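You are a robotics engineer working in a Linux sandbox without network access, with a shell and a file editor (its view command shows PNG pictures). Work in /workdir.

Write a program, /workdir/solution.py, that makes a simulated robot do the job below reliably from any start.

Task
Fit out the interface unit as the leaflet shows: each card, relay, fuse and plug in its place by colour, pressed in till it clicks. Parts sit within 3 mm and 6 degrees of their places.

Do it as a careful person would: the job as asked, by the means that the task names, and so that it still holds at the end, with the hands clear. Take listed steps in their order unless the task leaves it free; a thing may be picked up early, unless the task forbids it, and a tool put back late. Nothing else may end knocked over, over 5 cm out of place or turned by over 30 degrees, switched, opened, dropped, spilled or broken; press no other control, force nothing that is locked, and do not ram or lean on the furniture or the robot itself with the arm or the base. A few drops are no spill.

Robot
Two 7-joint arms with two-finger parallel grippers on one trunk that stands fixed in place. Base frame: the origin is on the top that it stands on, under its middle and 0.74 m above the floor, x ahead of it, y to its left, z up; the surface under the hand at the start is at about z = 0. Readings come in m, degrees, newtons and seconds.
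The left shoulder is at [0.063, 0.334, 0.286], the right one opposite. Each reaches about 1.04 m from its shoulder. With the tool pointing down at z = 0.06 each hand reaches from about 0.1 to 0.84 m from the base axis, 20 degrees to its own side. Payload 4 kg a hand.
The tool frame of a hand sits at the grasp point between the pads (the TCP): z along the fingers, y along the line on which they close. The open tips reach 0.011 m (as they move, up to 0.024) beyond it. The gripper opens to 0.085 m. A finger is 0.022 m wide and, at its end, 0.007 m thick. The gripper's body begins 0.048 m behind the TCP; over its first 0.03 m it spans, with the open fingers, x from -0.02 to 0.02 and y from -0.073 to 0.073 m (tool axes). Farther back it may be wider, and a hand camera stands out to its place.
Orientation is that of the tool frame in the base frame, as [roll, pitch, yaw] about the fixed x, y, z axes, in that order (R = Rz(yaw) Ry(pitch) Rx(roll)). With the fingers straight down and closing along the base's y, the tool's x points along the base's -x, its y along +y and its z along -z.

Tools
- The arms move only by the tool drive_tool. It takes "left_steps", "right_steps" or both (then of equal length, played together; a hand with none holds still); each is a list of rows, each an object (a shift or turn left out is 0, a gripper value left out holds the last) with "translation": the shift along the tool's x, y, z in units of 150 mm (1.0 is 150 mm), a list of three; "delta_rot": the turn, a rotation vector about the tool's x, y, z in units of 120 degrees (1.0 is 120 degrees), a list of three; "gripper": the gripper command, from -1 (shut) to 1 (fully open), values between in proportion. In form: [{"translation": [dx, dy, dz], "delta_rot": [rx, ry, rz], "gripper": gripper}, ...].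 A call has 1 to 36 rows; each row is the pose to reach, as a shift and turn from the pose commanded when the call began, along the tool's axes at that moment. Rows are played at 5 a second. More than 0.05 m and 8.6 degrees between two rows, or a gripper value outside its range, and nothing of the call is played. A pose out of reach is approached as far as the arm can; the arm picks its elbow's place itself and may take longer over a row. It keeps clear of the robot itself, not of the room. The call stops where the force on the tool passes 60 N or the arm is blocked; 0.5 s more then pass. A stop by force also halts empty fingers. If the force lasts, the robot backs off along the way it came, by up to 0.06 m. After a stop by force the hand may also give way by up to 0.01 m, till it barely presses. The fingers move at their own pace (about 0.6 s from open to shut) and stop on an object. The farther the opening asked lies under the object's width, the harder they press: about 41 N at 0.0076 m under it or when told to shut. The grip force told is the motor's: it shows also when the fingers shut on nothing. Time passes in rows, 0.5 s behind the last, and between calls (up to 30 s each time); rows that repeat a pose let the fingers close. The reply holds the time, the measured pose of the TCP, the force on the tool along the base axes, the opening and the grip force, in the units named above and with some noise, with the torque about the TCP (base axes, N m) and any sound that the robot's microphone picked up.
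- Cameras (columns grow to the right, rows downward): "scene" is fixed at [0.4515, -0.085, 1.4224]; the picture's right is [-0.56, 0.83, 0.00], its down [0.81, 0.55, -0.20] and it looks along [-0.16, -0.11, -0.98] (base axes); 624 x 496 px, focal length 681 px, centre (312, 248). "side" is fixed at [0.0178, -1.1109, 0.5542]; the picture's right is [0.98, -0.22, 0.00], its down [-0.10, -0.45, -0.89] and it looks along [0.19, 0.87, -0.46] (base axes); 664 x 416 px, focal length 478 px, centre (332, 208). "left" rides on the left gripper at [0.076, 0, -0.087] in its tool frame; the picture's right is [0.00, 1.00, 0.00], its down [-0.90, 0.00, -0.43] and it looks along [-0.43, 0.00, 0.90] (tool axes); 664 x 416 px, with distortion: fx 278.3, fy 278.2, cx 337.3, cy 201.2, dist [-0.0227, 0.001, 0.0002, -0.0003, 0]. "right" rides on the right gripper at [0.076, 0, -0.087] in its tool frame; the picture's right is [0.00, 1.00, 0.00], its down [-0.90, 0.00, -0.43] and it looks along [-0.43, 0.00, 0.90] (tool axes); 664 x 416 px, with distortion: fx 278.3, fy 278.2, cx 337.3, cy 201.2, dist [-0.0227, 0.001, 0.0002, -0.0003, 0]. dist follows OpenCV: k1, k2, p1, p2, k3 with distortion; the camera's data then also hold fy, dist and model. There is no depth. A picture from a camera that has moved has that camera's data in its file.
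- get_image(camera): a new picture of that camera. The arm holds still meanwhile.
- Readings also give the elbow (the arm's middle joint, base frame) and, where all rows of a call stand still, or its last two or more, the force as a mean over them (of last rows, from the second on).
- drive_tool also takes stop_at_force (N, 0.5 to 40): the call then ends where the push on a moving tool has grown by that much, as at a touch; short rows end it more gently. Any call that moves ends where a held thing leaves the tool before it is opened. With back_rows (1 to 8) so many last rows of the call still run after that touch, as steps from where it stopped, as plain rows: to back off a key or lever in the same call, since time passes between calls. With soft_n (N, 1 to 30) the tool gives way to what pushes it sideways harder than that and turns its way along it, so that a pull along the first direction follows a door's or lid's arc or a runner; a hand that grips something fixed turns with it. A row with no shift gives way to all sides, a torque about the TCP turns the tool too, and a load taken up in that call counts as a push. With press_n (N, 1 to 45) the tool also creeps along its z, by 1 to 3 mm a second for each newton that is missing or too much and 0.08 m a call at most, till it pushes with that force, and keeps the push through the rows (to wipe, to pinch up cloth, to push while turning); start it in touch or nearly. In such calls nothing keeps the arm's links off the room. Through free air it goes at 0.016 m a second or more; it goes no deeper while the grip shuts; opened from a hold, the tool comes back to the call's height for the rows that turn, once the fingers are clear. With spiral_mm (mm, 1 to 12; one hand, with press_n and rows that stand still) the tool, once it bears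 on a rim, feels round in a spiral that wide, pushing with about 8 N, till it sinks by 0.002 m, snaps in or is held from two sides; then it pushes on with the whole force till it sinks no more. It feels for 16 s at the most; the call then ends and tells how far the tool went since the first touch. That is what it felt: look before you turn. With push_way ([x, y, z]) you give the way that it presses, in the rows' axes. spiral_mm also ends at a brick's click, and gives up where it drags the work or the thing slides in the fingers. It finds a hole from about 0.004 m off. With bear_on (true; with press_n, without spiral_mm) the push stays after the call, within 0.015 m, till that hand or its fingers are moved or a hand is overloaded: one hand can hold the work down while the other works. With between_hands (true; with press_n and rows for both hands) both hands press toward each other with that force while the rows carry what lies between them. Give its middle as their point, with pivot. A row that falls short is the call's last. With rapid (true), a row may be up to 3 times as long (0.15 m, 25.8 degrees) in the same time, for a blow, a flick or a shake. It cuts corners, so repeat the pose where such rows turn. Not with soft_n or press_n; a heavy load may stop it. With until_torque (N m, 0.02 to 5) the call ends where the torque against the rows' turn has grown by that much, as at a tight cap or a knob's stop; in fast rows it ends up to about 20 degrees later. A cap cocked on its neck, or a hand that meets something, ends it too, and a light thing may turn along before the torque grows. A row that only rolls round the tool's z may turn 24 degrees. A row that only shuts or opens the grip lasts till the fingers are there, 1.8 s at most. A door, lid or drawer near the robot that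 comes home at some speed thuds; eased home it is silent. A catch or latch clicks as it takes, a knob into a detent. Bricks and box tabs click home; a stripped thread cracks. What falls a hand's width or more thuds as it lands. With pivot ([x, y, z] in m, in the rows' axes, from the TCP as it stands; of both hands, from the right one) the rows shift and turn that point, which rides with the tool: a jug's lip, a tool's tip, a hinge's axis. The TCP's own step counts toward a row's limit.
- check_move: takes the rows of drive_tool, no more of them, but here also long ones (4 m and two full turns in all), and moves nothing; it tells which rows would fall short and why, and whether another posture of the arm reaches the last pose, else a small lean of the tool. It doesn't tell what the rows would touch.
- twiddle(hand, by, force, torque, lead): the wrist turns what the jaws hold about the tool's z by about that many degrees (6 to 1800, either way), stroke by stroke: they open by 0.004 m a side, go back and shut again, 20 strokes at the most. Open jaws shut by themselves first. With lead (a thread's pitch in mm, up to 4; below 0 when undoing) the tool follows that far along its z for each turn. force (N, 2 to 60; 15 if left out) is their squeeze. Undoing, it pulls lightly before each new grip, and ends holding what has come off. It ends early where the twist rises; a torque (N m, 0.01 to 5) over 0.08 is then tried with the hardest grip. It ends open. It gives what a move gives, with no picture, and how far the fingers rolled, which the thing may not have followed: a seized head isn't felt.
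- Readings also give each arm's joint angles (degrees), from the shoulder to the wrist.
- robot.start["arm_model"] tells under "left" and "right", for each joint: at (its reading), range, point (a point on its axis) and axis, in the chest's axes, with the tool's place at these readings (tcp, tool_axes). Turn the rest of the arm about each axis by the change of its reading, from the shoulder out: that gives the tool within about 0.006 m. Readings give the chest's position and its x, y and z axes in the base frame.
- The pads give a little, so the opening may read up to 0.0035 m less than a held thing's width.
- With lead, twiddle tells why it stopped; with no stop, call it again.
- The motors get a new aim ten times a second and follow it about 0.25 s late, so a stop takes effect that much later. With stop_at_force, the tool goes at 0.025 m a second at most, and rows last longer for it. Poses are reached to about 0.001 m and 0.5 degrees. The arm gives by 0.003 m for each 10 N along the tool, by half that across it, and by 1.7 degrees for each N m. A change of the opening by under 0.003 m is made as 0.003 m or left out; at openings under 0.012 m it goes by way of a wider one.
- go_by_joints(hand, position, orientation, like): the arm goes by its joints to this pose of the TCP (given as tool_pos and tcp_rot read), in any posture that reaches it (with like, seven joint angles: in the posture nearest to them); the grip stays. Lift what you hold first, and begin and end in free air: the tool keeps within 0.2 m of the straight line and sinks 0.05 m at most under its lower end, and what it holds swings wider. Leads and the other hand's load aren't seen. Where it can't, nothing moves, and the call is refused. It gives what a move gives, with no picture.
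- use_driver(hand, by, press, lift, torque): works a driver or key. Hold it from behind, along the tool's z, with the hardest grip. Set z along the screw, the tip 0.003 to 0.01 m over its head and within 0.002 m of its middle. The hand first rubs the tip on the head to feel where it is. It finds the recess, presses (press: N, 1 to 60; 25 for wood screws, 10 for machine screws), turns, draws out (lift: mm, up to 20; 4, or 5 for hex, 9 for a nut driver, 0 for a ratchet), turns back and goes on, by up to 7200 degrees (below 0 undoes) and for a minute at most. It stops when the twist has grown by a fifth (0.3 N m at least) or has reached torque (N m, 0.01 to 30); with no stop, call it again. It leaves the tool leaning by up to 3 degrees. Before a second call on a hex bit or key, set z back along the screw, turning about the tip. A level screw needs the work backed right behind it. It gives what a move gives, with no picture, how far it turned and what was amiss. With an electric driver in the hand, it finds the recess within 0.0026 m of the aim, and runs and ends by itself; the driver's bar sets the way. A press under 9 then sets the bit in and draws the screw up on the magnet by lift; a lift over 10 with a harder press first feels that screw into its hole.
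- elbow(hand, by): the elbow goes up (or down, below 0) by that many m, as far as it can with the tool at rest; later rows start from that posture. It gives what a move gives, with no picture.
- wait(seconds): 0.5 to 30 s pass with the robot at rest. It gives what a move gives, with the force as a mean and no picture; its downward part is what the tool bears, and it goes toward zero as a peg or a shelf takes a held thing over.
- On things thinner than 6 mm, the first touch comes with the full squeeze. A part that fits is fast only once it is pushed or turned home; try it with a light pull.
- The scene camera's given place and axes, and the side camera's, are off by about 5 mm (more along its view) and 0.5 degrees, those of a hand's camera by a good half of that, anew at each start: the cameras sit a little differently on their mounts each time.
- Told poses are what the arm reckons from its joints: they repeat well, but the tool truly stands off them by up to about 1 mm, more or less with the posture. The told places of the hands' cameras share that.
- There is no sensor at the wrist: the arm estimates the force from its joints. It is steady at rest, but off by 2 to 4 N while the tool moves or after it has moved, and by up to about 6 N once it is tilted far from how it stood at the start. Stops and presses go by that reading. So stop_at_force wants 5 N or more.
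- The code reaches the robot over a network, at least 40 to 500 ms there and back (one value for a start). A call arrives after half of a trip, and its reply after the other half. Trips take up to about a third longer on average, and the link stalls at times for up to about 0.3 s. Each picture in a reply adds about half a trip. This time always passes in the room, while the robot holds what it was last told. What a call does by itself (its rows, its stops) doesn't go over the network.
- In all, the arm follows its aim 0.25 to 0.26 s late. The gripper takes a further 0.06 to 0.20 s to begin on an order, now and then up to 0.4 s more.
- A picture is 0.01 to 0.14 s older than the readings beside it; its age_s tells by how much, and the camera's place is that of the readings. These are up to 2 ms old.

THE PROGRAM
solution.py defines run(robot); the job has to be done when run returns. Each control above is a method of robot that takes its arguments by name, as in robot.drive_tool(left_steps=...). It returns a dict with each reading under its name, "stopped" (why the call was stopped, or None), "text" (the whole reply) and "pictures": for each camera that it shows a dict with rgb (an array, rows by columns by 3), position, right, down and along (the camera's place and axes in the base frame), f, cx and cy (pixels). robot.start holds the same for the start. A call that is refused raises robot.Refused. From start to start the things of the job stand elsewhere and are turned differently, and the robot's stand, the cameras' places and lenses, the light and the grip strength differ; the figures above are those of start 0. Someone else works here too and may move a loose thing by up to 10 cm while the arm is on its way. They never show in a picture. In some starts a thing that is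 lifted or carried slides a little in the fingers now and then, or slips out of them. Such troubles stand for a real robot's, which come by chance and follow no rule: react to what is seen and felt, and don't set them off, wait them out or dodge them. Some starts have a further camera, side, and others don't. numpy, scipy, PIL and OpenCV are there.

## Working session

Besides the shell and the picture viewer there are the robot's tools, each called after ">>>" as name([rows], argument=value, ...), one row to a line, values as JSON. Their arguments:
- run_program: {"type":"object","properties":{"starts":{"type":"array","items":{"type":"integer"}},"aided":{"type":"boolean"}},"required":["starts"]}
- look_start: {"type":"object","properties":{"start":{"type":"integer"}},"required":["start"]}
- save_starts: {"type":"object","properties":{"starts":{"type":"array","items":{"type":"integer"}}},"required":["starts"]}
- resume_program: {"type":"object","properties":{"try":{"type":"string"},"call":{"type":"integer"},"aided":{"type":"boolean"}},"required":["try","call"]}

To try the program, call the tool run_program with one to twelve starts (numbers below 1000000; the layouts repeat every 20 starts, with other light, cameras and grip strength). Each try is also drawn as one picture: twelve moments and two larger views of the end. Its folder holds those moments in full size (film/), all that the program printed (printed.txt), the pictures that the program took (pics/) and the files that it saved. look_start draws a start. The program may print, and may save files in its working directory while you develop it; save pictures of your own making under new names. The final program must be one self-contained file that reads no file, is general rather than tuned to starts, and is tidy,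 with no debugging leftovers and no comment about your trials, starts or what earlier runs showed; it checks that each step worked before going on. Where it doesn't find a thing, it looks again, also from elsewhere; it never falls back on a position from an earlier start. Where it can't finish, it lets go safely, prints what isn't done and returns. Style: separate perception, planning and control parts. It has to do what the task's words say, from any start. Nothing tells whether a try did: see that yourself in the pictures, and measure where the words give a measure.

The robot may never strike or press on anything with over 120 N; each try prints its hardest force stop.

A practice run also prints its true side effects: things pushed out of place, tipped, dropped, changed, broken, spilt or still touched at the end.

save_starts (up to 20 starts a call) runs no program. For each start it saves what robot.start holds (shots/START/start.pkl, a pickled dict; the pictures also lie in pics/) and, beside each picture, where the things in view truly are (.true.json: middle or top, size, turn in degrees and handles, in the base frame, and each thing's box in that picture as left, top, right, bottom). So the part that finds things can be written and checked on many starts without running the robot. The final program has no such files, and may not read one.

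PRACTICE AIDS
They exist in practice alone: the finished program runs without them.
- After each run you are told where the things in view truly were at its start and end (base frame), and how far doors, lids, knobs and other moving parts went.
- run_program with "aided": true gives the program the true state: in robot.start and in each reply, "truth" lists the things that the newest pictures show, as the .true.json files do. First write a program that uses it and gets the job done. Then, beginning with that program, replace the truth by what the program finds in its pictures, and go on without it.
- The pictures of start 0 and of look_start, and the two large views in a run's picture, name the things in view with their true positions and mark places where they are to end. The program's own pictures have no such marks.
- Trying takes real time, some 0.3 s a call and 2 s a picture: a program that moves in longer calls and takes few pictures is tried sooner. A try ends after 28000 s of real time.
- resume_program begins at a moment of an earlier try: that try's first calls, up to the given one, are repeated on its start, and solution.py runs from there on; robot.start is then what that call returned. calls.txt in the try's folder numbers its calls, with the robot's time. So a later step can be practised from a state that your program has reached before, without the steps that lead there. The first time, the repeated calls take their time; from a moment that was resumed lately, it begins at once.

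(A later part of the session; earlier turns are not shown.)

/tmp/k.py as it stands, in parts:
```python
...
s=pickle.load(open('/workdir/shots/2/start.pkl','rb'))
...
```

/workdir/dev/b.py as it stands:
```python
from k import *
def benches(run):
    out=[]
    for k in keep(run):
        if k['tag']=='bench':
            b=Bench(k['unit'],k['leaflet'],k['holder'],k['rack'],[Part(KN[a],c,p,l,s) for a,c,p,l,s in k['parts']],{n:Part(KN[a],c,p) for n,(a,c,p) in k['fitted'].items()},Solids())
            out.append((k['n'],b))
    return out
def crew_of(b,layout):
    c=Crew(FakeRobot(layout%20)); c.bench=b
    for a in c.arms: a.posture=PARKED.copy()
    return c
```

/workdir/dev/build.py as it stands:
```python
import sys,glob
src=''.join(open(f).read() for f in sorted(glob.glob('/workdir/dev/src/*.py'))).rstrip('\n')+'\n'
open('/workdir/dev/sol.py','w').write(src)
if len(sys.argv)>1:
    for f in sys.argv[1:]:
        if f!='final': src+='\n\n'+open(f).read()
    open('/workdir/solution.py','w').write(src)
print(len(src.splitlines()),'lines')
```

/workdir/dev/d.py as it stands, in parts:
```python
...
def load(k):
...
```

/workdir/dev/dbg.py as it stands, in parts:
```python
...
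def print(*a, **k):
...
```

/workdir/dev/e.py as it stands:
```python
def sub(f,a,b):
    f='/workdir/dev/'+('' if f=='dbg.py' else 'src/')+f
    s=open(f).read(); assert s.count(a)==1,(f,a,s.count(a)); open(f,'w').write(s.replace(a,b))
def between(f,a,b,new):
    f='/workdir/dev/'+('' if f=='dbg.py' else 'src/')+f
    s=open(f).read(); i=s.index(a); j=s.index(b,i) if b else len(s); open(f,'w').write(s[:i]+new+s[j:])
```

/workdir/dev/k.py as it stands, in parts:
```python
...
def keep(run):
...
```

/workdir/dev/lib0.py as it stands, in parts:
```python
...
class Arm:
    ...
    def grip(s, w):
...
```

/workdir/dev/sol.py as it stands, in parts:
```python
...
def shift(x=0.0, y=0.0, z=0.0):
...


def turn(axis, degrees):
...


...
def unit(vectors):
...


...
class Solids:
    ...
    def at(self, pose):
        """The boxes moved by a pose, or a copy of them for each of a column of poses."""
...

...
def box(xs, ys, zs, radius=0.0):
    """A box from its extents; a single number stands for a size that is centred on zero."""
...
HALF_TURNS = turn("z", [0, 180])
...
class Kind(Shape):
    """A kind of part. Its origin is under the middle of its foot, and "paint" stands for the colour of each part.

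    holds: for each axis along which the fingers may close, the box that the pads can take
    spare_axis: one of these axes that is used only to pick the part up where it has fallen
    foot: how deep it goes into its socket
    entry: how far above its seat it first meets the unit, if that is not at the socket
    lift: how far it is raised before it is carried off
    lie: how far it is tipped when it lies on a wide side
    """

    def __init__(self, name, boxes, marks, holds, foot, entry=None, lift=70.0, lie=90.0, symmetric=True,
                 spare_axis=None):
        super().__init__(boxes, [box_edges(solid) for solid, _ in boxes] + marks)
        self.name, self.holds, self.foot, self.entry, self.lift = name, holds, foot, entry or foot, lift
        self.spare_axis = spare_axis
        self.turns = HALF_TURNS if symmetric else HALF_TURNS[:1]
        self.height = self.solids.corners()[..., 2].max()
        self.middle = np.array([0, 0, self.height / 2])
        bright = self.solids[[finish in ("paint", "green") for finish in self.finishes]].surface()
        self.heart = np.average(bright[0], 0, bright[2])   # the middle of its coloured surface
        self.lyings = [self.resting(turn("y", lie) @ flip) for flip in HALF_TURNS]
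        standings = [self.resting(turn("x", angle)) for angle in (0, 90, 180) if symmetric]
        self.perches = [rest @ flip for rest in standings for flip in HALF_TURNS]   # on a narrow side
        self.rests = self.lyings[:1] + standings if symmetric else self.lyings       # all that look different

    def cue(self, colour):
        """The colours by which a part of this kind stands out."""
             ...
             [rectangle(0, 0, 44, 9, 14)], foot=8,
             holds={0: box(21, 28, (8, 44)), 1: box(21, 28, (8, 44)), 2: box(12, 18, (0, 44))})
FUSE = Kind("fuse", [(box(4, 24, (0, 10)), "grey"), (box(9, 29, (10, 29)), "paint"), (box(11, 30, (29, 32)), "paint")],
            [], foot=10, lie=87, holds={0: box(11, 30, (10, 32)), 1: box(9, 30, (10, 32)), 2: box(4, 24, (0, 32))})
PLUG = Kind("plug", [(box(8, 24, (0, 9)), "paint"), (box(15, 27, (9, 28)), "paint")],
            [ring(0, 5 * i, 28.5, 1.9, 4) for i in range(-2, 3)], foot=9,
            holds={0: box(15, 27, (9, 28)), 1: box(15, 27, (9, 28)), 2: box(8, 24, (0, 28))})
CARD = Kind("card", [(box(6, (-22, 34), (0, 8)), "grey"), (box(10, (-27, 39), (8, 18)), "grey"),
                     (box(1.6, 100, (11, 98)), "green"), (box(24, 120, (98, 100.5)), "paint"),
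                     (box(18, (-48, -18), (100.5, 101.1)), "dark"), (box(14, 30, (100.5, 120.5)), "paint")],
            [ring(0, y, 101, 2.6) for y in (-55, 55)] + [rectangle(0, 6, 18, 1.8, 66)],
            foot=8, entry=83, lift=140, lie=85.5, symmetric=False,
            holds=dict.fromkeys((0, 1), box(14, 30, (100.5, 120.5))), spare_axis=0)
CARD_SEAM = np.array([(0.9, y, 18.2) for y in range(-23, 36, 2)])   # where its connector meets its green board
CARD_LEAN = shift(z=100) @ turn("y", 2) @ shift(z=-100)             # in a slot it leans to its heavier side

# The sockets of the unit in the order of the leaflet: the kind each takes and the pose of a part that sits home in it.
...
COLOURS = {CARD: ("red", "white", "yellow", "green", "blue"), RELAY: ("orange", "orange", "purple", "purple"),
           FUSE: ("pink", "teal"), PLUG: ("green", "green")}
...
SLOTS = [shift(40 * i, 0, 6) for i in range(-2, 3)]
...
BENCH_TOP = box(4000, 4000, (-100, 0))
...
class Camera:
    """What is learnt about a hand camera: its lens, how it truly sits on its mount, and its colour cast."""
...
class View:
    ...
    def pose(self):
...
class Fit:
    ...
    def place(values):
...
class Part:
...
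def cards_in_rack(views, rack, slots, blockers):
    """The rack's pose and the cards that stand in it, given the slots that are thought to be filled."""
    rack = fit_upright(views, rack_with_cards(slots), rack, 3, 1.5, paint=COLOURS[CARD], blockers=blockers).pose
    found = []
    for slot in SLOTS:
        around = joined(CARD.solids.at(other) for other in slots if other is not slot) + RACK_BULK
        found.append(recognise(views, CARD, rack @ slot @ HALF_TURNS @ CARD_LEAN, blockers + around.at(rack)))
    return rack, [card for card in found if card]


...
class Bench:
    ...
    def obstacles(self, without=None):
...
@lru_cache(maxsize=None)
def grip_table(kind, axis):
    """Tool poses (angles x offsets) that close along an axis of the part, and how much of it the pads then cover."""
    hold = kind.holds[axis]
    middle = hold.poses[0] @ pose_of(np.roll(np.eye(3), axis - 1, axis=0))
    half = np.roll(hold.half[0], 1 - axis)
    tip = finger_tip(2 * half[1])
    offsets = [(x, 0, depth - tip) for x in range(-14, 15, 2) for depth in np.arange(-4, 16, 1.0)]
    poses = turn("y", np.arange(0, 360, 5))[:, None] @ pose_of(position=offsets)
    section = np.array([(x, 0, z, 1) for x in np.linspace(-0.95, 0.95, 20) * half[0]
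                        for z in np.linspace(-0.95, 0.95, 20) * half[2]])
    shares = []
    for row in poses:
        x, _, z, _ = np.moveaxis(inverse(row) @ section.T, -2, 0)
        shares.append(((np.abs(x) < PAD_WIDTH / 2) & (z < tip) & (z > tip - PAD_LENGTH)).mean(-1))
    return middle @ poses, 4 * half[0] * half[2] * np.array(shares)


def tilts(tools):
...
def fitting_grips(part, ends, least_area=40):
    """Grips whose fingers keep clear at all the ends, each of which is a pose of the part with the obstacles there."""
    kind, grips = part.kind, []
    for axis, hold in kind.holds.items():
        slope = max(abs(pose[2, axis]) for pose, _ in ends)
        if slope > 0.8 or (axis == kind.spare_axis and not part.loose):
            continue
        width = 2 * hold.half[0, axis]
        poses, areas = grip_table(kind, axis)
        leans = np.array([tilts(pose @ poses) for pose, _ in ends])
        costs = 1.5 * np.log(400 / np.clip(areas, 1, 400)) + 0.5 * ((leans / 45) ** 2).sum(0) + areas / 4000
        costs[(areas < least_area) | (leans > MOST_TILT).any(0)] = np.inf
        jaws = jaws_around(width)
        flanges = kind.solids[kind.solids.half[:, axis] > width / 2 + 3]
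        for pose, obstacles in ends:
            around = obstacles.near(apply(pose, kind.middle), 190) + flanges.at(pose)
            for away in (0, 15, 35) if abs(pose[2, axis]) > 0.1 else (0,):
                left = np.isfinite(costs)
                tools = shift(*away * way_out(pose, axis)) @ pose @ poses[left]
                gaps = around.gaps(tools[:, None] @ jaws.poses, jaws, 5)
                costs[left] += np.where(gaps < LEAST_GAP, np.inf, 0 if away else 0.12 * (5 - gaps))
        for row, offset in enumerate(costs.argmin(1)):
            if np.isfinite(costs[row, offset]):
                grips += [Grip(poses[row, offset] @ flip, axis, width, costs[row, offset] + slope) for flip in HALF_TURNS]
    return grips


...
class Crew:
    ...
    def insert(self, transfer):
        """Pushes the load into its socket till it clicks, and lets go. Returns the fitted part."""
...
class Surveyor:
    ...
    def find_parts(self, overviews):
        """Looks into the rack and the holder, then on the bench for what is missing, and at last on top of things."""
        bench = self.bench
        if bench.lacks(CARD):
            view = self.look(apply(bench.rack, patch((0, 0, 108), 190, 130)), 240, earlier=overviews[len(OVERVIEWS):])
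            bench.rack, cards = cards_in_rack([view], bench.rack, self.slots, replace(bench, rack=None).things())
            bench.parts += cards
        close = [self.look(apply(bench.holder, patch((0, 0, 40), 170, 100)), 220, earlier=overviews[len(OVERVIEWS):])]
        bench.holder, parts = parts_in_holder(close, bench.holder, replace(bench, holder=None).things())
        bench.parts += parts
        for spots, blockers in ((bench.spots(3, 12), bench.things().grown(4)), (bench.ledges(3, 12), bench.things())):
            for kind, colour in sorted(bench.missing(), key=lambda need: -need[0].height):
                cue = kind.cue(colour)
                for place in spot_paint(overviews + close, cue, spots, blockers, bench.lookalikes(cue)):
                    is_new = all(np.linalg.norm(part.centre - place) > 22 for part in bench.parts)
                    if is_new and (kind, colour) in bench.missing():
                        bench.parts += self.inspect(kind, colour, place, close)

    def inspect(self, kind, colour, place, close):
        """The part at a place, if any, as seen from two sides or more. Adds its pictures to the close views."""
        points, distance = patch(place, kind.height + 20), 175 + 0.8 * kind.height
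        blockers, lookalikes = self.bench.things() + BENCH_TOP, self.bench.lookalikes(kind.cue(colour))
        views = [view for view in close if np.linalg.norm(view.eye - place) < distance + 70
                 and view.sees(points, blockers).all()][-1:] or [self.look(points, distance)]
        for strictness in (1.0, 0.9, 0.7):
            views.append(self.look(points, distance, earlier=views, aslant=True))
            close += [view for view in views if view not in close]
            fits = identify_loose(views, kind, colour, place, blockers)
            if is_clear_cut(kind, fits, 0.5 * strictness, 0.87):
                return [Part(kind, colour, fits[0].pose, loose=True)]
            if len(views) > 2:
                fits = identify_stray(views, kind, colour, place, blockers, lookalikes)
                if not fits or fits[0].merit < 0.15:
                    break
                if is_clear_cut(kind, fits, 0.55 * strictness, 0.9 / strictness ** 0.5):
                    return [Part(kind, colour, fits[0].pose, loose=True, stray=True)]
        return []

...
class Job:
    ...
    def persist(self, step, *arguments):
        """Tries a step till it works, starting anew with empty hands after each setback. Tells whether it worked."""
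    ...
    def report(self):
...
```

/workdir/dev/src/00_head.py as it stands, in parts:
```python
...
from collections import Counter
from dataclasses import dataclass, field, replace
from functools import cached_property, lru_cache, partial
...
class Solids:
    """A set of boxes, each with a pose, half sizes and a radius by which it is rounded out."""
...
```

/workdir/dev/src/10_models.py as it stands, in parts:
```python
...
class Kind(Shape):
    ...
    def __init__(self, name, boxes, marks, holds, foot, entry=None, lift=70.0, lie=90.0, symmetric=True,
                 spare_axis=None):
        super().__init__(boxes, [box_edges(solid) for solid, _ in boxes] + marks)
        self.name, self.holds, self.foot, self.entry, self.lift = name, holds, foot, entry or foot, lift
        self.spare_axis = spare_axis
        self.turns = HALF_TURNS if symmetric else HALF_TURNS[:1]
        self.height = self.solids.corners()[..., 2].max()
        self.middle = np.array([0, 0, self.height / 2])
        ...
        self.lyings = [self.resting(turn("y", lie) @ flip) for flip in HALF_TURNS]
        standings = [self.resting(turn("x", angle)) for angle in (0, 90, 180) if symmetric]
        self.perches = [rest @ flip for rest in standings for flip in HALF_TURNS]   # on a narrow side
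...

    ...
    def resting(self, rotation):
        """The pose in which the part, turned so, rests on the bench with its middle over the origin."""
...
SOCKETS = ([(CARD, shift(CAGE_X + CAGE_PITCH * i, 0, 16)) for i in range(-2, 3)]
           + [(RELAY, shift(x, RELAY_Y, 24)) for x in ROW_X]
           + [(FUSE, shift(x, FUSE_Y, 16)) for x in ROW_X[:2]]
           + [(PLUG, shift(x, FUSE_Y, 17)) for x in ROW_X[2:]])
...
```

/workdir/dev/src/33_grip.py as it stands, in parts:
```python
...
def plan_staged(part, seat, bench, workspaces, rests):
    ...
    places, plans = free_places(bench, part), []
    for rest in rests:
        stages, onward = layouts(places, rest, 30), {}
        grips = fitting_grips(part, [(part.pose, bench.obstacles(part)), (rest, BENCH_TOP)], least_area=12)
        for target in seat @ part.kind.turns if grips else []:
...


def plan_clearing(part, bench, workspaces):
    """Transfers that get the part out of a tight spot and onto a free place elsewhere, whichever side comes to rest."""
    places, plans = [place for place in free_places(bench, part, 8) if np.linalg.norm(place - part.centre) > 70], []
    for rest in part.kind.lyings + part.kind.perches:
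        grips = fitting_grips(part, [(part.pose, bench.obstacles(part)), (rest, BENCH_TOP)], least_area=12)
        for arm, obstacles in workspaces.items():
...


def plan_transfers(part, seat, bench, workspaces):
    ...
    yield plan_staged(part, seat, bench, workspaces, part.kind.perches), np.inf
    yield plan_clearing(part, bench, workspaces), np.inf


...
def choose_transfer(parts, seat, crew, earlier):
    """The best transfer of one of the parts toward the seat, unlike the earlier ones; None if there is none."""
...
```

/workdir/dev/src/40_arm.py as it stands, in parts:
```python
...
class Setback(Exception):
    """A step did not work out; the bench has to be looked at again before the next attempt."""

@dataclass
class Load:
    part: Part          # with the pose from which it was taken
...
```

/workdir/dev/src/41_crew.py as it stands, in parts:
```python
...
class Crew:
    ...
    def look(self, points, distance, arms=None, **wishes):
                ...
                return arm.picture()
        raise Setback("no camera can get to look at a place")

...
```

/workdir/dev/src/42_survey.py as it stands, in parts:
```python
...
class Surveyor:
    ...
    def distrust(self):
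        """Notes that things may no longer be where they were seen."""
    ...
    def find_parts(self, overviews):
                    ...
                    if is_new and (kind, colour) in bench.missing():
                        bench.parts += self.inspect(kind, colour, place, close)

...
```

View /workdir/view/a.png

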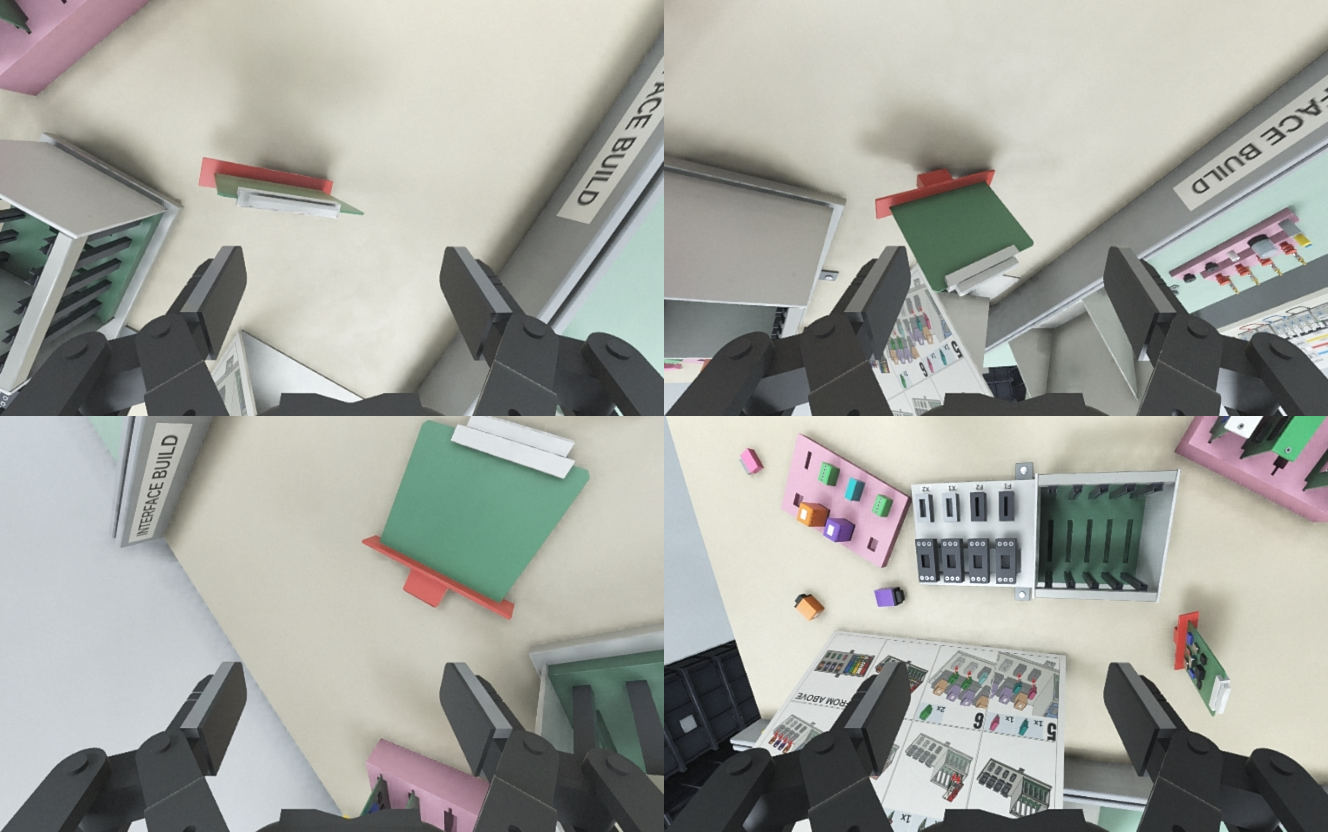

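```bash
cd /workdir && grep -n "holds\|spare_axis\|grip_table\|\.axis" dev/src/*.py dev/dbg.py dev/inject.py dev/t.py | cut -c1-140 && python3 - <<'E'
import sys; sys.path.insert(0,'/workdir/dev')
from e import *
sub('10_models.py','''    holds: for each axis along which the fingers may close, the box that the pads can take
    spare_axis: one of these axes that is used only to pick the part up where it has fallen
''','''    holds: the boxes that the pads can take, each after the axis along which the fingers then close
    spare_holds: more of them, used only to pick the part up where it has fallen
''')
sub('10_models.py','''symmetric=True,
                 spare_axis=None):''','''symmetric=True,
                 spare_holds=()):''')
sub('10_models.py','self.spare_axis = spare_axis','self.spare_holds = list(spare_holds)')
sub('10_models.py','holds={0: box(21, 28, (8, 44)), 1: box(21, 28, (8, 44)), 2: box(12, 18, (0, 44))})','holds=[(0, box(21, 28, (8, 44))), (1, box(21, 28, (8, 44))), (2, box(12, 18, (0, 44)))])')
sub('10_models.py','''[], foot=10, lie=87, holds={0: box(11, 30, (10, 32)), 1: box(9, 30, (10, 32)), 2: box(4, 24, (0, 32))})''','''[], foot=10, lie=87,
            holds=[(0, box(11, 30, (10, 32))), (1, box(9, 30, (10, 32))), (2, box(4, 24, (0, 32)))])''')
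sub('10_models.py','holds={0: box(15, 27, (9, 28)), 1: box(15, 27, (9, 28)), 2: box(8, 24, (0, 28))})','holds=[(0, box(15, 27, (9, 28))), (1, box(15, 27, (9, 28))), (2, box(8, 24, (0, 28)))])')
sub('10_models.py','''CARD = Kind("card", [(box(6, (-22, 34), (0, 8)), "grey"), (box(10''','''CARD_HANDLE, CARD_CONNECTOR = box(14, 30, (100.5, 120.5)), box(6, (-22, 34), (0, 8))
CARD = Kind("card", [(CARD_CONNECTOR, "grey"), (box(10''')
sub('10_models.py','''(box(14, 30, (100.5, 120.5)), "paint")],''','''(CARD_HANDLE, "paint")],''')
sub('10_models.py','holds=dict.fromkeys((0, 1), box(14, 30, (100.5, 120.5))), spare_axis=0)','holds=[(1, CARD_HANDLE)], spare_holds=[(0, CARD_HANDLE), (1, CARD_CONNECTOR)])')
sub('10_models.py','''CARD_LEAN = shift(z=100) @ turn("y", 2) @ shift(z=-100)             # in a slot it leans to its heavier side
''','''CARD_LEANS = shift(-3.5) @ turn("y", [2, -2.6])                     # in a slot, as a rule to its heavier side
''')
sub('23_find.py','''    found = []
    for slot in SLOTS:''','''    found, stances = [], (HALF_TURNS[:, None] @ CARD_LEANS).reshape(-1, 4, 4)
    for slot in SLOTS:''')
sub('23_find.py','rack @ slot @ HALF_TURNS @ CARD_LEAN,','rack @ slot @ stances,')
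sub('33_grip.py','''def grip_table(kind, axis):
    """Tool poses (angles x offsets) that close along an axis of the part, and how much of it the pads then cover."""
    hold = kind.holds[axis]
''','''def grip_table(axis, hold):
    """Tool poses (angles x offsets) that close on a box along an axis, and how much of it the pads then cover."""
''')
sub('33_grip.py','''    for axis, hold in kind.holds.items():
        slope = max(abs(pose[2, axis]) for pose, _ in ends)
        if slope > 0.8 or (axis == kind.spare_axis and not part.loose):''','''    for axis, hold in kind.holds + kind.spare_holds if part.loose else kind.holds:
        slope = max(abs(pose[2, axis]) for pose, _ in ends)
        if slope > 0.8:''')
sub('33_grip.py','grip_table(kind, axis)','grip_table(axis, hold)')
sub('42_survey.py','''        bench.parts += parts
''','''        bench.parts += parts
        unexplored = bench.unexplored
''')
sub('42_survey.py','''                cue = kind.cue(colour)
''','''                cue, room = kind.cue(colour), box(2.5 * kind.height, 2.5 * kind.height, (0, 1.2 * kind.height))
''')
sub('42_survey.py','''                        bench.parts += self.inspect(''','''                        bench.unexplored = unexplored + room.at(shift(*place[:2]))
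                        bench.parts += self.inspect(''')
sub('42_survey.py','175 + 0.8 * kind.height','158 + 1.35 * kind.height')
E
python3 dev/build.py; grep -n "CARD_LEAN\b" dev/src/*.py dev/*.py | grep -v "sol.py" | head; cat dev/ts.py | head -30; cat dev/inject.py
```

```text
dev/src/10_models.py:20:    holds: for each axis along which the fingers may close, the box that the pads can take
dev/src/10_models.py:21:    spare_axis: one of these axes that is used only to pick the part up where it has fallen
dev/src/10_models.py:28:    def __init__(self, name, boxes, marks, holds, foot, entry=None, lift=70.0, lie=90.0, symmetric=True,
dev/src/10_models.py:29:                 spare_axis=None):
dev/src/10_models.py:31:        self.name, self.holds, self.foot, self.entry, self.lift = name, holds, foot, entry or foot, lift
dev/src/10_models.py:32:        self.spare_axis = spare_axis
dev/src/10_models.py:67:             holds={0: box(21, 28, (8, 44)), 1: box(21, 28, (8, 44)), 2: box(12, 18, (0, 44))})
dev/src/10_models.py:69:            [], foot=10, lie=87, holds={0: box(11, 30, (10, 32)), 1: box(9, 30, (10, 32)), 2: box(4, 24, (0, 32))})
dev/src/10_models.py:72:            holds={0: box(15, 27, (9, 28)), 1: box(15, 27, (9, 28)), 2: box(8, 24, (0, 28))})
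dev/src/10_models.py:78:            holds=dict.fromkeys((0, 1), box(14, 30, (100.5, 120.5))), spare_axis=0)
dev/src/33_grip.py:34:def grip_table(kind, axis):
dev/src/33_grip.py:36:    hold = kind.holds[axis]
dev/src/33_grip.py:68:    for axis, hold in kind.holds.items():
dev/src/33_grip.py:70:        if slope > 0.8 or (axis == kind.spare_axis and not part.loose):
dev/src/33_grip.py:73:        poses, areas = grip_table(kind, axis)
dev/src/40_arm.py:153:        """The hand and what it holds, in the tool's frame."""
dev/src/41_crew.py:61:        ready = shift(*35 * way_out(part.pose, grip.axis)) @ goal
2029 lines
from dd import *
from multiprocessing import Pool
D=drops()
NV=int(sys.argv[1])
def one(i):
    d=D[i]; K=d['K']; t=time.process_time(); rng=np.random.default_rng(i)
    bl=d["B"].things()+BENCH_TOP; la=d["B"].lookalikes(K.cue(d["colour"]))
    F=identify_stray(d['V'][:NV],K,d['colour'],d['c']+rng.normal(size=3)*K.height/6,bl,la)
    for v in d['V']: v.likenesses.clear()
    return F,time.process_time()-t
if __name__=='__main__':
    idx=list(map(int,sys.argv[2:])) or range(len(D))
    with Pool(2) as p: R=p.map(one,idx)
    pickle.dump(dict(zip(idx,[[f.__dict__ for f in r[0]] for r in R])),open('/tmp/stray.pkl','wb'))
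    ims=[]; good=0; ms=[]
    for i,(F,t) in zip(idx,R):
        d=D[i]; K=d['K']
        def err(f): return np.linalg.norm(apply(f.pose,K.middle)-d['c']), np.degrees(np.arccos(f.pose[2,2]))-d['truth']['tilt']
        ok=F and err(F[0])[0]<3.5 and abs(err(F[0])[1])<6; good+=bool(ok)
        if ok: ms.append((F[0].support,F[0].agreement,max([f.merit for f in F if not K.alike(f.pose,F[0].pose)]+[0])/F[0].merit,*np.abs(err(F[0]))))
        else:
            print(i,d['colour'],K.name,'%.0fs'%t,['%.2f/%.2f e%.0f t%.0f'%(f.support,f.agreement,*err(f)) for f in F[:4]])
            for v in d['V'][:2]: ims.append(label(crop(v,d['c'],50 if K is not CARD else 120,220,[(K,F[0].pose)] if F else []),i))
    print('good',good,'of',len(idx),'time',np.mean([r[1] for r in R])); print(np.percentile(ms,[0,10,50,90,100],axis=0).T)
    if ims: save('/workdir/view/a.png',ims[:36],6)


# ---- drop parts on their way, at random (development only)
_go = Crew.go
_DROPS = {'n': 0, 'rng': None, 'done': set()}
def _go_dropping(self, arm, posture):
    D = _DROPS
    if D['rng'] is None: D['rng'] = np.random.default_rng(int(arm.camera.focal[0] * 1e4))
    rng = D['rng']; number = len(self.bench.fitted)
    if arm.load and number not in D['done'] and D['n'] < 4 and rng.random() < (0.12 if arm.load.part.kind is CARD else 0.4):
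        D['n'] += 1; D['done'].add(number)
        route = [arm.posture] + plan_route(arm.kinematics, arm.posture, posture, arm.hand(), self.workspace(arm))
        lens = np.cumsum([0] + [np.abs(a - b).max() for a, b in zip(route, route[1:])]); u = max(rng.uniform(-0.25, 1), 0.001) * lens[-1]
        for q, l in zip(route[1:], lens[1:]):
            if l < u: arm.swing(q)
        arm.swing(np.array([np.interp(u, lens, np.array(route)[:, j]) for j in range(7)]))
        log('INJECT', arm.load.part, apply(arm.pose @ inverse(arm.load.grip), arm.load.part.kind.middle))
        arm.open_to(arm.opening + 8); arm.open_to(0)
    return _go(self, arm, posture)
Crew.go = _go_dropping
```

```bash
cd /workdir && python3 - <<'E'
import sys; sys.path.insert(0,'/workdir/dev')
from e import *
sub('00_head.py','from dataclasses import','from contextlib import suppress\nfrom dataclasses import')
sub('40_arm.py','''@dataclass
class Load:''','''class NoView(Setback):
    """A place cannot be looked at."""


@dataclass
class Load:''')
sub('41_crew.py','raise Setback("no camera can get','raise NoView("no camera can get')
sub('42_survey.py','''                        bench.parts += self.inspect(kind, colour, place, close)''','''                        with suppress(NoView):
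                            bench.parts += self.inspect(kind, colour, place, close)''')
E
cat > dev/res.py <<'E'
# ---- resume shim (development only): RES = (run, bench call number, colour of the lost card/part, sockets to fill)
def _resumed_run(robot):
    import glob, json
    run_, n, lost, numbers = RES
    d = glob.glob('/workdir/runs/%s*' % run_)[0]
    K = _pk.load(open(d + '/keep.pkl', 'rb'))
    st = _pk.load(open('/workdir/shots/%d/start.pkl' % (int(d.split('start')[-1]) % 20), 'rb'))
    start = dict(st); start.update({k: v for k, v in robot.start.items() if k not in ('pictures',)})
    class R:
        def __getattr__(s, n): return getattr(robot, n)
    r = R(); r.start = start
    job = Job(r); KN = {k.name: k for k in COLOURS}
    k = [k for k in K if k['tag'] == 'bench' and k['n'] == n][-1]
    b = job.bench; b.unit, b.leaflet, b.holder, b.rack = k['unit'], k['leaflet'], k['holder'], k['rack']
    b.parts = [Part(KN[a], c, p, l, s) for a, c, p, l, s in k['parts'] if c + ' ' + a != lost]
    b.fitted = {i: Part(KN[a], c, p) for i, (a, c, p) in k['fitted'].items()}; b.unexplored = Solids()
    for arm in job.crew.arms:
        f = json.load(open(sorted(glob.glob(d + '/pics/*_%s.json' % arm.side))[-1]))['f']
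        arm.camera = Camera(**[v['cam'] for k in K for v in k['views'] if abs(v['cam']['focal'][0] - f) < 1e-6][-1]); arm.unit = b.unit
    job.colours = 'red white yellow green blue orange purple purple orange pink teal green green'.split()
    job.surveyor.up_to_date = True; job.surveyor.distrust()
    for number in numbers: job.persist(job.fill, number)
    print(job.report())
_run = _resumed_run
E
echo "RES = ('035_start207', 62, 'red card', [0, 3])" > /tmp/r.py; python3 dev/build.py dev/dbg.py /tmp/r.py dev/res.py
```

```text
2165 lines
```

>>> resume_program(try="035_start207", call=73)

```text
start 207: the program ran to its end; ended at 1188 s after 327 calls; force stops 0; side effects: none; picture: runs/041_start207/film.png
truly, at the start (base frame, m): red plug-in card middle [0.204, 0.124, 0.067], turned -115.0 degrees; white plug-in card middle [0.17, 0.051, 0.067], turned -115.0 degrees; yellow plug-in card middle [0.238, 0.196, 0.067], turned -115.0 degrees; green plug-in card middle [0.187, 0.088, 0.067], turned -115.0 degrees; blue plug-in card middle [0.221, 0.16, 0.067], turned -115.0 degrees; orange relay middle [0.285, -0.496, 0.03], turned -120.0 degrees; purple relay middle [0.416, -0.4, 0.011], turned -85.0 degrees; purple relay middle [0.308, -0.456, 0.03], turned -120.0 degrees; orange relay middle [0.438, -0.568, 0.011], turned 42.0 degrees; pink fuse middle [0.201, -0.624, 0.005], turned -67.0 degrees; teal fuse middle [0.252, -0.425, 0.022], turned -120.0 degrees; green terminal plug middle [0.275, -0.385, 0.022], turned -120.0 degrees; green terminal plug middle [0.23, -0.465, 0.022], turned -120.0 degrees; leaflet middle [0.592, -0.322, 0.133], turned -93.0 degrees; relay holder middle [0.269, -0.461, 0.008], turned -120.0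 degrees
truly, at the end (base frame, m): red plug-in card middle [0.481, 0.061, 0.06], turned -73.0 degrees; white plug-in card middle [0.17, 0.051, 0.067], turned -115.0 degrees; yellow plug-in card middle [0.238, 0.196, 0.067], turned -115.0 degrees; green plug-in card middle [0.32, -0.115, 0.077], turned -90.0 degrees; blue plug-in card middle [0.221, 0.16, 0.067], turned -115.0 degrees; orange relay middle [0.285, -0.496, 0.03], turned -120.0 degrees; purple relay middle [0.416, -0.4, 0.011], turned -85.0 degrees; purple relay middle [0.308, -0.456, 0.03], turned -120.0 degrees; orange relay middle [0.438, -0.568, 0.011], turned 42.0 degrees; pink fuse middle [0.201, -0.624, 0.005], turned -67.0 degrees; teal fuse middle [0.252, -0.425, 0.022], turned -120.0 degrees; green terminal plug middle [0.275, -0.385, 0.022], turned -120.0 degrees; green terminal plug middle [0.23, -0.465, 0.022], turned -120.0 degrees; card holder middle [0.204, 0.125, 0.02], turned -115.0 degrees; leaflet middle [0.592, -0.322, 0.133], turned -93.0 degrees; relay holder middle [0.269, -0.461, 0.008], turned -120.0 degrees
Setback: no red card can be reached.
Setback: no red card can be reached.
Setback: no red card can be reached.
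Setback: no red card can be reached.
Not done: the red card (place 1), the white card (place 2), the yellow card (place 3), the blue card (place 5), the orange relay (place 6), the purple relay (place 7), the purple relay (place 8), the orange relay (place 9), the pink fuse (place 10), the teal fuse (place 11), the green plug (place 12), the green plug (place 13).
```

```bash
cd /workdir && grep -vE "locate|holder|move short|identify [^r]" runs/041_start207/log.txt | cut -c1-170 | head -24; cat > dev/x5.py <<'E'
from b import *
n,b=benches('041_start207')[0]
p=[p for p in b.parts if p.colour=='red'][0]; print(p.pose, p.stray)
c=crew_of(b,7)
for rest in CARD.lyings:
    for ends in ([(p.pose,b.obstacles(p))],[(rest,BENCH_TOP)],[(p.pose,b.obstacles(p)),(rest,BENCH_TOP)]):
        G_=fitting_grips(p,ends,least_area=12)
        print(len(ends),[(g.width,round(g.cost,1),round(tilts(p.pose@g.pose)),round(tilts(rest@g.pose))) for g in G_[::2] if g.width>40])
E
python3 dev/x5.py
```

```text
 254.3 #14 rack -115 [('yellow', -115), ('blue', -115), ('green', -115), ('white', -115)]
 263.7 #18 spots ('green', 'red') 5 [508 104  12] [435  38  12] [468  53  12] [505  59  12]
 276.8 #24 identify red card 2 [508.  104.3] [] []
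 286.5 #27 identify red card 3 [508.  104.3] [] []
 286.5 #27 stray red card 3 [508.  104.3  12. ] ['0.59/0.82', '0.55/0.81', '0.18/0.54'] (None, 155)
 286.5 #27 spots ('orange',) 8 [ 438 -555   12] [ 441 -591   12] [450  44  12] [487  59  12]
 308.8 #33 spots ('purple',) 10 [ 411 -402   12] [ 423 -369   12] [ 411 -438   12]
 321.5 #39 spots ('pink',) 12 [ 201 -615   12]
 334.6 #45 SURVEYED missing []
 334.6 #45 >>> Setback: no red card can be reached.
 382.3 #58 rack -115 [('yellow', -115), ('blue', -115), ('green', -115), ('white', -115)]
 391.6 #62 spots ('green', 'red') 5 [508 104  12] [435  38  12] [468  53  12] [505  59  12]
 405.8 #68 identify red card 2 [508.  104.3] [] []
 416.1 #71 identify red card 3 [508.  104.3] [] []
 416.1 #71 stray red card 3 [508.  104.3  12. ] ['0.61/0.84', '0.45/0.77', '0.19/0.54'] (None, 155)
 416.1 #71 spots ('orange',) 8 [ 435 -561   12] [447  44  12] [487  59  12] [ 468 -573   12]
 436.8 #77 spots ('purple',) 10 [ 408 -405   12] [ 420 -372   12] [ 420 -438   12]
 447.6 #82 spots ('pink',) 12 [ 201 -615   12]
 459.4 #87 SURVEYED missing []
 459.4 #87 >>> Setback: no red card can be reached.
 504.8 #100 rack -115 [('yellow', -115), ('blue', -115), ('green', -115), ('white', -115)]
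 514.0 #104 spots ('green', 'red') 5 [435  38  12] [508 104  12] [493  59  12] [472  89  12]
 525.9 #109 identify red card 2 [436.   38.3] [] []
 538.3 #113 identify red card 3 [436.   38.3] [] []
[[  0.3   -0.86  -0.4  503.75]
 [ -0.95  -0.27  -0.13  67.97]
 [  0.     0.42  -0.91 115.84]
 [  0.     0.     0.     1.  ]] True
1 [(np.float64(56.0), np.float64(4.8), 25, 94), (np.float64(56.0), np.float64(4.7), 26, 90), (np.float64(56.0), np.float64(4.8), 27, 85), (np.float64(56.0), np.float64(4.9), 29, 80), (np.float64(56.0), np.float64(4.9), 32, 75), (np.float64(56.0), np.float64(5.2), 35, 70), (np.float64(56.0), np.float64(5.3), 38, 65), (np.float64(56.0), np.float64(5.4), 42, 60), (np.float64(56.0), np.float64(5.5), 46, 55), (np.float64(56.0), np.float64(5.6), 50, 50), (np.float64(56.0), np.float64(5.7), 54, 45), (np.float64(56.0), np.float64(5.7), 54, 144), (np.float64(56.0), np.float64(5.6), 50, 139), (np.float64(56.0), np.float64(5.5), 46, 134), (np.float64(56.0), np.float64(5.4), 42, 129), (np.float64(56.0), np.float64(5.3), 38, 124), (np.float64(56.0), np.float64(5.2), 35, 119), (np.float64(56.0), np.float64(4.9), 32, 114), (np.float64(56.0), np.float64(4.9), 29, 109), (np.float64(56.0), np.float64(4.8), 27, 104), (np.float64(56.0), np.float64(4.7), 26, 99)]
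1 [(np.float64(56.0), np.float64(5.0), 90, 5), (np.float64(56.0), np.float64(4.5), 95, 1), (np.float64(56.0), np.float64(4.6), 99, 6), (np.float64(56.0), np.float64(5.3), 104, 11), (np.float64(56.0), np.float64(5.3), 108, 16), (np.float64(56.0), np.float64(5.3), 113, 21)]
2 []
1 [(np.float64(56.0), np.float64(4.8), 25, 94), (np.float64(56.0), np.float64(4.7), 26, 99), (np.float64(56.0), np.float64(4.8), 27, 104), (np.float64(56.0), np.float64(4.9), 29, 109), (np.float64(56.0), np.float64(4.9), 32, 114), (np.float64(56.0), np.float64(5.2), 35, 119), (np.float64(56.0), np.float64(5.3), 38, 124), (np.float64(56.0), np.float64(5.4), 42, 129), (np.float64(56.0), np.float64(5.5), 46, 134), (np.float64(56.0), np.float64(5.6), 50, 139), (np.float64(56.0), np.float64(5.7), 54, 144), (np.float64(56.0), np.float64(5.7), 54, 45), (np.float64(56.0), np.float64(5.6), 50, 50), (np.float64(56.0), np.float64(5.5), 46, 55), (np.float64(56.0), np.float64(5.4), 42, 60), (np.float64(56.0), np.float64(5.3), 38, 65), (np.float64(56.0), np.float64(5.2), 35, 70), (np.float64(56.0), np.float64(4.9), 32, 75), (np.float64(56.0), np.float64(4.9), 29, 80), (np.float64(56.0), np.float64(4.8), 27, 85), (np.float64(56.0), np.float64(4.7), 26, 90)]
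1 [(np.float64(56.0), np.float64(5.3), 112, 21), (np.float64(56.0), np.float64(5.3), 108, 16), (np.float64(56.0), np.float64(5.3), 104, 11), (np.float64(56.0), np.float64(4.6), 99, 6), (np.float64(56.0), np.float64(4.5), 94, 1), (np.float64(56.0), np.float64(5.0), 90, 5)]
2 []
```

```bash
cd /workdir && python3 - <<'E'
import sys; sys.path.insert(0,'/workdir/dev')
from e import *
sub('10_models.py','''        standings = [''','''        self.leanings = [self.resting(turn("y", 110) @ flip) for flip in HALF_TURNS]   # it sinks to lie when let go
        standings = [''')
sub('33_grip.py','''def plan_clearing(part, bench, workspaces):
    """Transfers that get the part out of a tight spot and onto a free place elsewhere, whichever side comes to rest."""''','''def plan_clearing(part, bench, workspaces, rests):
    """Transfers that get the part out of a tight spot and onto a free place elsewhere, turned whichever way."""''')
sub('33_grip.py','    for rest in part.kind.lyings + part.kind.perches:\n','    for rest in rests:\n')
sub('33_grip.py','''    yield plan_clearing(part, bench, workspaces), np.inf
''','''    yield plan_clearing(part, bench, workspaces, part.kind.lyings + part.kind.perches), np.inf
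    yield plan_clearing(part, bench, workspaces, part.kind.leanings), np.inf
''')
E
cat > dev/x5.py <<'E'
from b import *
n,b=benches('041_start207')[0]
p=[p for p in b.parts if p.colour=='red'][0]
c=crew_of(b,7); t=time.time()
T=choose_transfer([p],b.unit@SOCKETS[0][1],c,[])
print(T and (T.arm.side,T.cost,T.grip.width,tilts(p.pose@T.grip.pose),tilts(T.target@T.grip.pose),T.target),time.time()-t)
E
python3 dev/x5.py;  echo "RES = ('035_start207', 62, 'red card', [0])" > /tmp/r.py; python3 dev/build.py dev/dbg.py /tmp/r.py dev/res.py
```

```text
('left', np.float64(12.658026694604168), np.float64(56.0), np.float64(31.69051707911543), np.float64(50.0000000000481), array([[ -0.17,  -0.87,   0.47, 531.7 ],
       [ -0.3 ,   0.5 ,   0.81,  18.2 ],
       [ -0.94,   0.  ,  -0.34,  47.79],
       [  0.  ,   0.  ,   0.  ,   1.  ]])) 1.374732255935669
2167 lines
```

>>> resume_program(try="035_start207", call=73)

```text
start 207: the program ran to its end; ended at 493 s after 107 calls; force stops 7, the hardest at 73 N; side effects: none; picture: runs/042_start207/film.png
truly, at the start (base frame, m): red plug-in card middle [0.204, 0.124, 0.067], turned -115.0 degrees; white plug-in card middle [0.17, 0.051, 0.067], turned -115.0 degrees; yellow plug-in card middle [0.238, 0.196, 0.067], turned -115.0 degrees; green plug-in card middle [0.187, 0.088, 0.067], turned -115.0 degrees; blue plug-in card middle [0.221, 0.16, 0.067], turned -115.0 degrees; orange relay middle [0.285, -0.496, 0.03], turned -120.0 degrees; purple relay middle [0.416, -0.4, 0.011], turned -85.0 degrees; purple relay middle [0.308, -0.456, 0.03], turned -120.0 degrees; orange relay middle [0.438, -0.568, 0.011], turned 42.0 degrees; pink fuse middle [0.201, -0.624, 0.005], turned -67.0 degrees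; teal fuse middle [0.252, -0.425, 0.022], turned -120.0 degrees; green terminal plug middle [0.275, -0.385, 0.022], turned -120.0 degrees; green terminal plug middle [0.23, -0.465, 0.022], turned -120.0 degrees; leaflet middle [0.592, -0.322, 0.133], turned -93.0 degrees; relay holder middle [0.269, -0.461, 0.008], turned -120.0 degrees
truly, at the end (base frame, m): red plug-in card middle [0.574, 0.228, 0.009], turned -179.0 degrees; white plug-in card middle [0.17, 0.051, 0.067], turned -115.0 degrees; yellow plug-in card middle [0.238, 0.196, 0.067], turned -115.0 degrees; green plug-in card middle [0.189, 0.091, 0.066], turned -115.0 degrees; blue plug-in card middle [0.221, 0.16, 0.067], turned -115.0 degrees; orange relay middle [0.285, -0.496, 0.03], turned -120.0 degrees; purple relay middle [0.416, -0.4, 0.011], turned -85.0 degrees; purple relay middle [0.308, -0.456, 0.03], turned -120.0 degrees; orange relay middle [0.438, -0.568, 0.011], turned 42.0 degrees; pink fuse middle [0.201, -0.624, 0.005], turned -67.0 degrees; teal fuse middle [0.252, -0.425, 0.022], turned -120.0 degrees; green terminal plug middle [0.275, -0.385, 0.022], turned -120.0 degrees; green terminal plug middle [0.23, -0.465, 0.022], turned -120.0 degrees
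Setback: the red card is not where it was.
Setback: the left arm was stopped on its way: stopped (left hand): the force on the tool passed its limit at 73 N (the readings are from after the stop); the commanded pose is now the measured one.
Setback: the left arm was stopped on its way: stopped (left hand): the force on the tool passed its limit at 70 N (the readings are from after the stop); the commanded pose is now the measured one.
Setback: the left arm was stopped on its way: stopped (left hand): the force on the tool passed its limit at 72 N (the readings are from after the stop); the commanded pose is now the measured one.
Setback: the left arm was stopped on its way: stopped (left hand): the force on the tool passed its limit at 73 N (the readings are from after the stop); the commanded pose is now the measured one.
Setback: the left arm was stopped on its way: stopped (left hand): the force on the tool passed its limit at 70 N (the readings are from after the stop); the commanded pose is now the measured one.
Setback: the left arm was stopped on its way: stopped (left hand): the force on the tool passed its limit at 68 N (the readings are from after the stop); the commanded pose is now the measured one.
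Setback: the left arm was stopped on its way: stopped (left hand): the force on the tool passed its limit at 66 N (the readings are from after the stop); the commanded pose is now the measured one.
Not done: the red card (place 1), the white card (place 2), the yellow card (place 3), the green card (place 4), the blue card (place 5), the orange relay (place 6), the purple relay (place 7), the purple relay (place 8), the orange relay (place 9), the pink fuse (place 10), the teal fuse (place 11), the green plug (place 12), the green plug (place 13).
```

```bash
cd /workdir && sed -n '/SURVEYED/,$p' runs/042_start207/log.txt | grep -vE "holder|move short|identify [^r]" | cut -c1-170 | head -40; sed -n '/^14[0-9]/,$p' runs/042_start207/calls.txt | head -50 | tr '\n' ';'
```

```text
 333.8 #45 SURVEYED missing []
 333.8 #45 == socket 0 red card STRAY right STAGED cost 13.0 grip 6.0 w 56 tilt 41/35 cam-0.6 [523.5 227.2] cpu 39
 350.0 #51 refit red card sup 0.80 agr 0.92 seen 0.64 moved [ 0.5 -0.1 -0.1 -0.1 -0.   0.1] truth None
 372.9 #61 == socket 0 red card loose left STAGED cost 6.8 grip 2.7 w 30 tilt 10/34 cam-0.6 [552.1 117.2] cpu 44
 399.1 #69 refit red card sup 0.30 agr 0.85 seen 0.45 moved [-2.3  1.7 -6.3  0.9 -0.  -0.3] truth None
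 399.1 #69 >>> Setback: the red card is not where it was.
 441.3 #86 locate (array([ 496.2, -317.4]), np.float64(-93.7))
 441.3 #86 locate (array([203.2, 120.8]), np.float64(-115.3))
 441.3 #86 locate (array([ 267.4, -461.5]), np.float64(-119.7))
 452.2 #88 rack -115 [('yellow', -115), ('blue', -115), ('green', -115), ('white', -115)]
 463.3 #93 spots ('green', 'red') 5 [541 242  12] [541 206  12] [622 233  12] [574 185  12]
 477.0 #99 identify red card 2 [541.1 242.2] ['0.51/0.89', '0.49/0.84'] None
 484.6 #101    go_by_joints heard None stopped (left hand): the force on the tool passed its limit at 73 N (the readings are from after the stop); the commanded pose is n
 484.6 #101 >>> Setback: the left arm was stopped on its way: stopped (left hand): the force on the tool passed its limit at 73 N (the readings are from after the stop); 
 486.0 #102    go_by_joints heard None stopped (left hand): the force on the tool passed its limit at 70 N (the readings are from after the stop); the commanded pose is n
 486.0 #102 >>> Setback: the left arm was stopped on its way: stopped (left hand): the force on the tool passed its limit at 70 N (the readings are from after the stop); 
 487.3 #103    go_by_joints heard None stopped (left hand): the force on the tool passed its limit at 72 N (the readings are from after the stop); the commanded pose is n
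 487.3 #103 >>> Setback: the left arm was stopped on its way: stopped (left hand): the force on the tool passed its limit at 72 N (the readings are from after the stop); 
 488.7 #104    go_by_joints heard None stopped (left hand): the force on the tool passed its limit at 73 N (the readings are from after the stop); the commanded pose is n
 488.7 #104 >>> Setback: the left arm was stopped on its way: stopped (left hand): the force on the tool passed its limit at 73 N (the readings are from after the stop); 
 490.1 #105    go_by_joints heard None stopped (left hand): the force on the tool passed its limit at 70 N (the readings are from after the stop); the commanded pose is n
 490.1 #105 >>> Setback: the left arm was stopped on its way: stopped (left hand): the force on the tool passed its limit at 70 N (the readings are from after the stop); 
 491.5 #106    go_by_joints heard None stopped (left hand): the force on the tool passed its limit at 68 N (the readings are from after the stop); the commanded pose is n
 491.5 #106 >>> Setback: the left arm was stopped on its way: stopped (left hand): the force on the tool passed its limit at 68 N (the readings are from after the stop); 
 492.9 #107    go_by_joints heard None stopped (left hand): the force on the tool passed its limit at 66 N (the readings are from after the stop); the commanded pose is n
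 492.9 #107 >>> Setback: the left arm was stopped on its way: stopped (left hand): the force on the tool passed its limit at 66 N (the readings are from after the stop); 
 492.9 #107 >>> Not done: the red card (place 1), the white card (place 2), the yellow card (place 3), the green card (place 4), the blue card (place 5), the orange relay
 492.9 #107 END cpu 64 rss 284
140 397.6 s go_by_joints;141 399.1 s go_by_joints;142 399.3 s get_image;143 402.1 s go_by_joints;144 404.5 s go_by_joints;145 406.9 s go_by_joints;146 409.3 s go_by_joints;147 411.9 s go_by_joints;148 413.0 s drive_tool;149 413.2 s get_image;150 416.2 s go_by_joints;151 418.8 s go_by_joints;152 419.0 s get_image;153 421.8 s go_by_joints;154 422.0 s get_image;155 426.0 s go_by_joints;156 433.1 s go_by_joints;157 440.0 s go_by_joints;158 441.3 s drive_tool;159 441.5 s get_image;160 452.2 s go_by_joints;161 452.4 s get_image;162 455.6 s go_by_joints;163 458.1 s go_by_joints;164 460.7 s go_by_joints;165 463.3 s go_by_joints;166 463.5 s get_image;167 468.9 s go_by_joints;168 471.9 s go_by_joints;169 472.1 s get_image;170 475.9 s go_by_joints;171 477.0 s go_by_joints;172 477.2 s get_image;173 481.8 s go_by_joints;174 484.6 s go_by_joints;175 486.0 s go_by_joints;176 487.3 s go_by_joints;177 488.7 s go_by_joints;178 490.1 s go_by_joints;179 491.5 s go_by_joints;180 492.9 s go_by_joints;
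```

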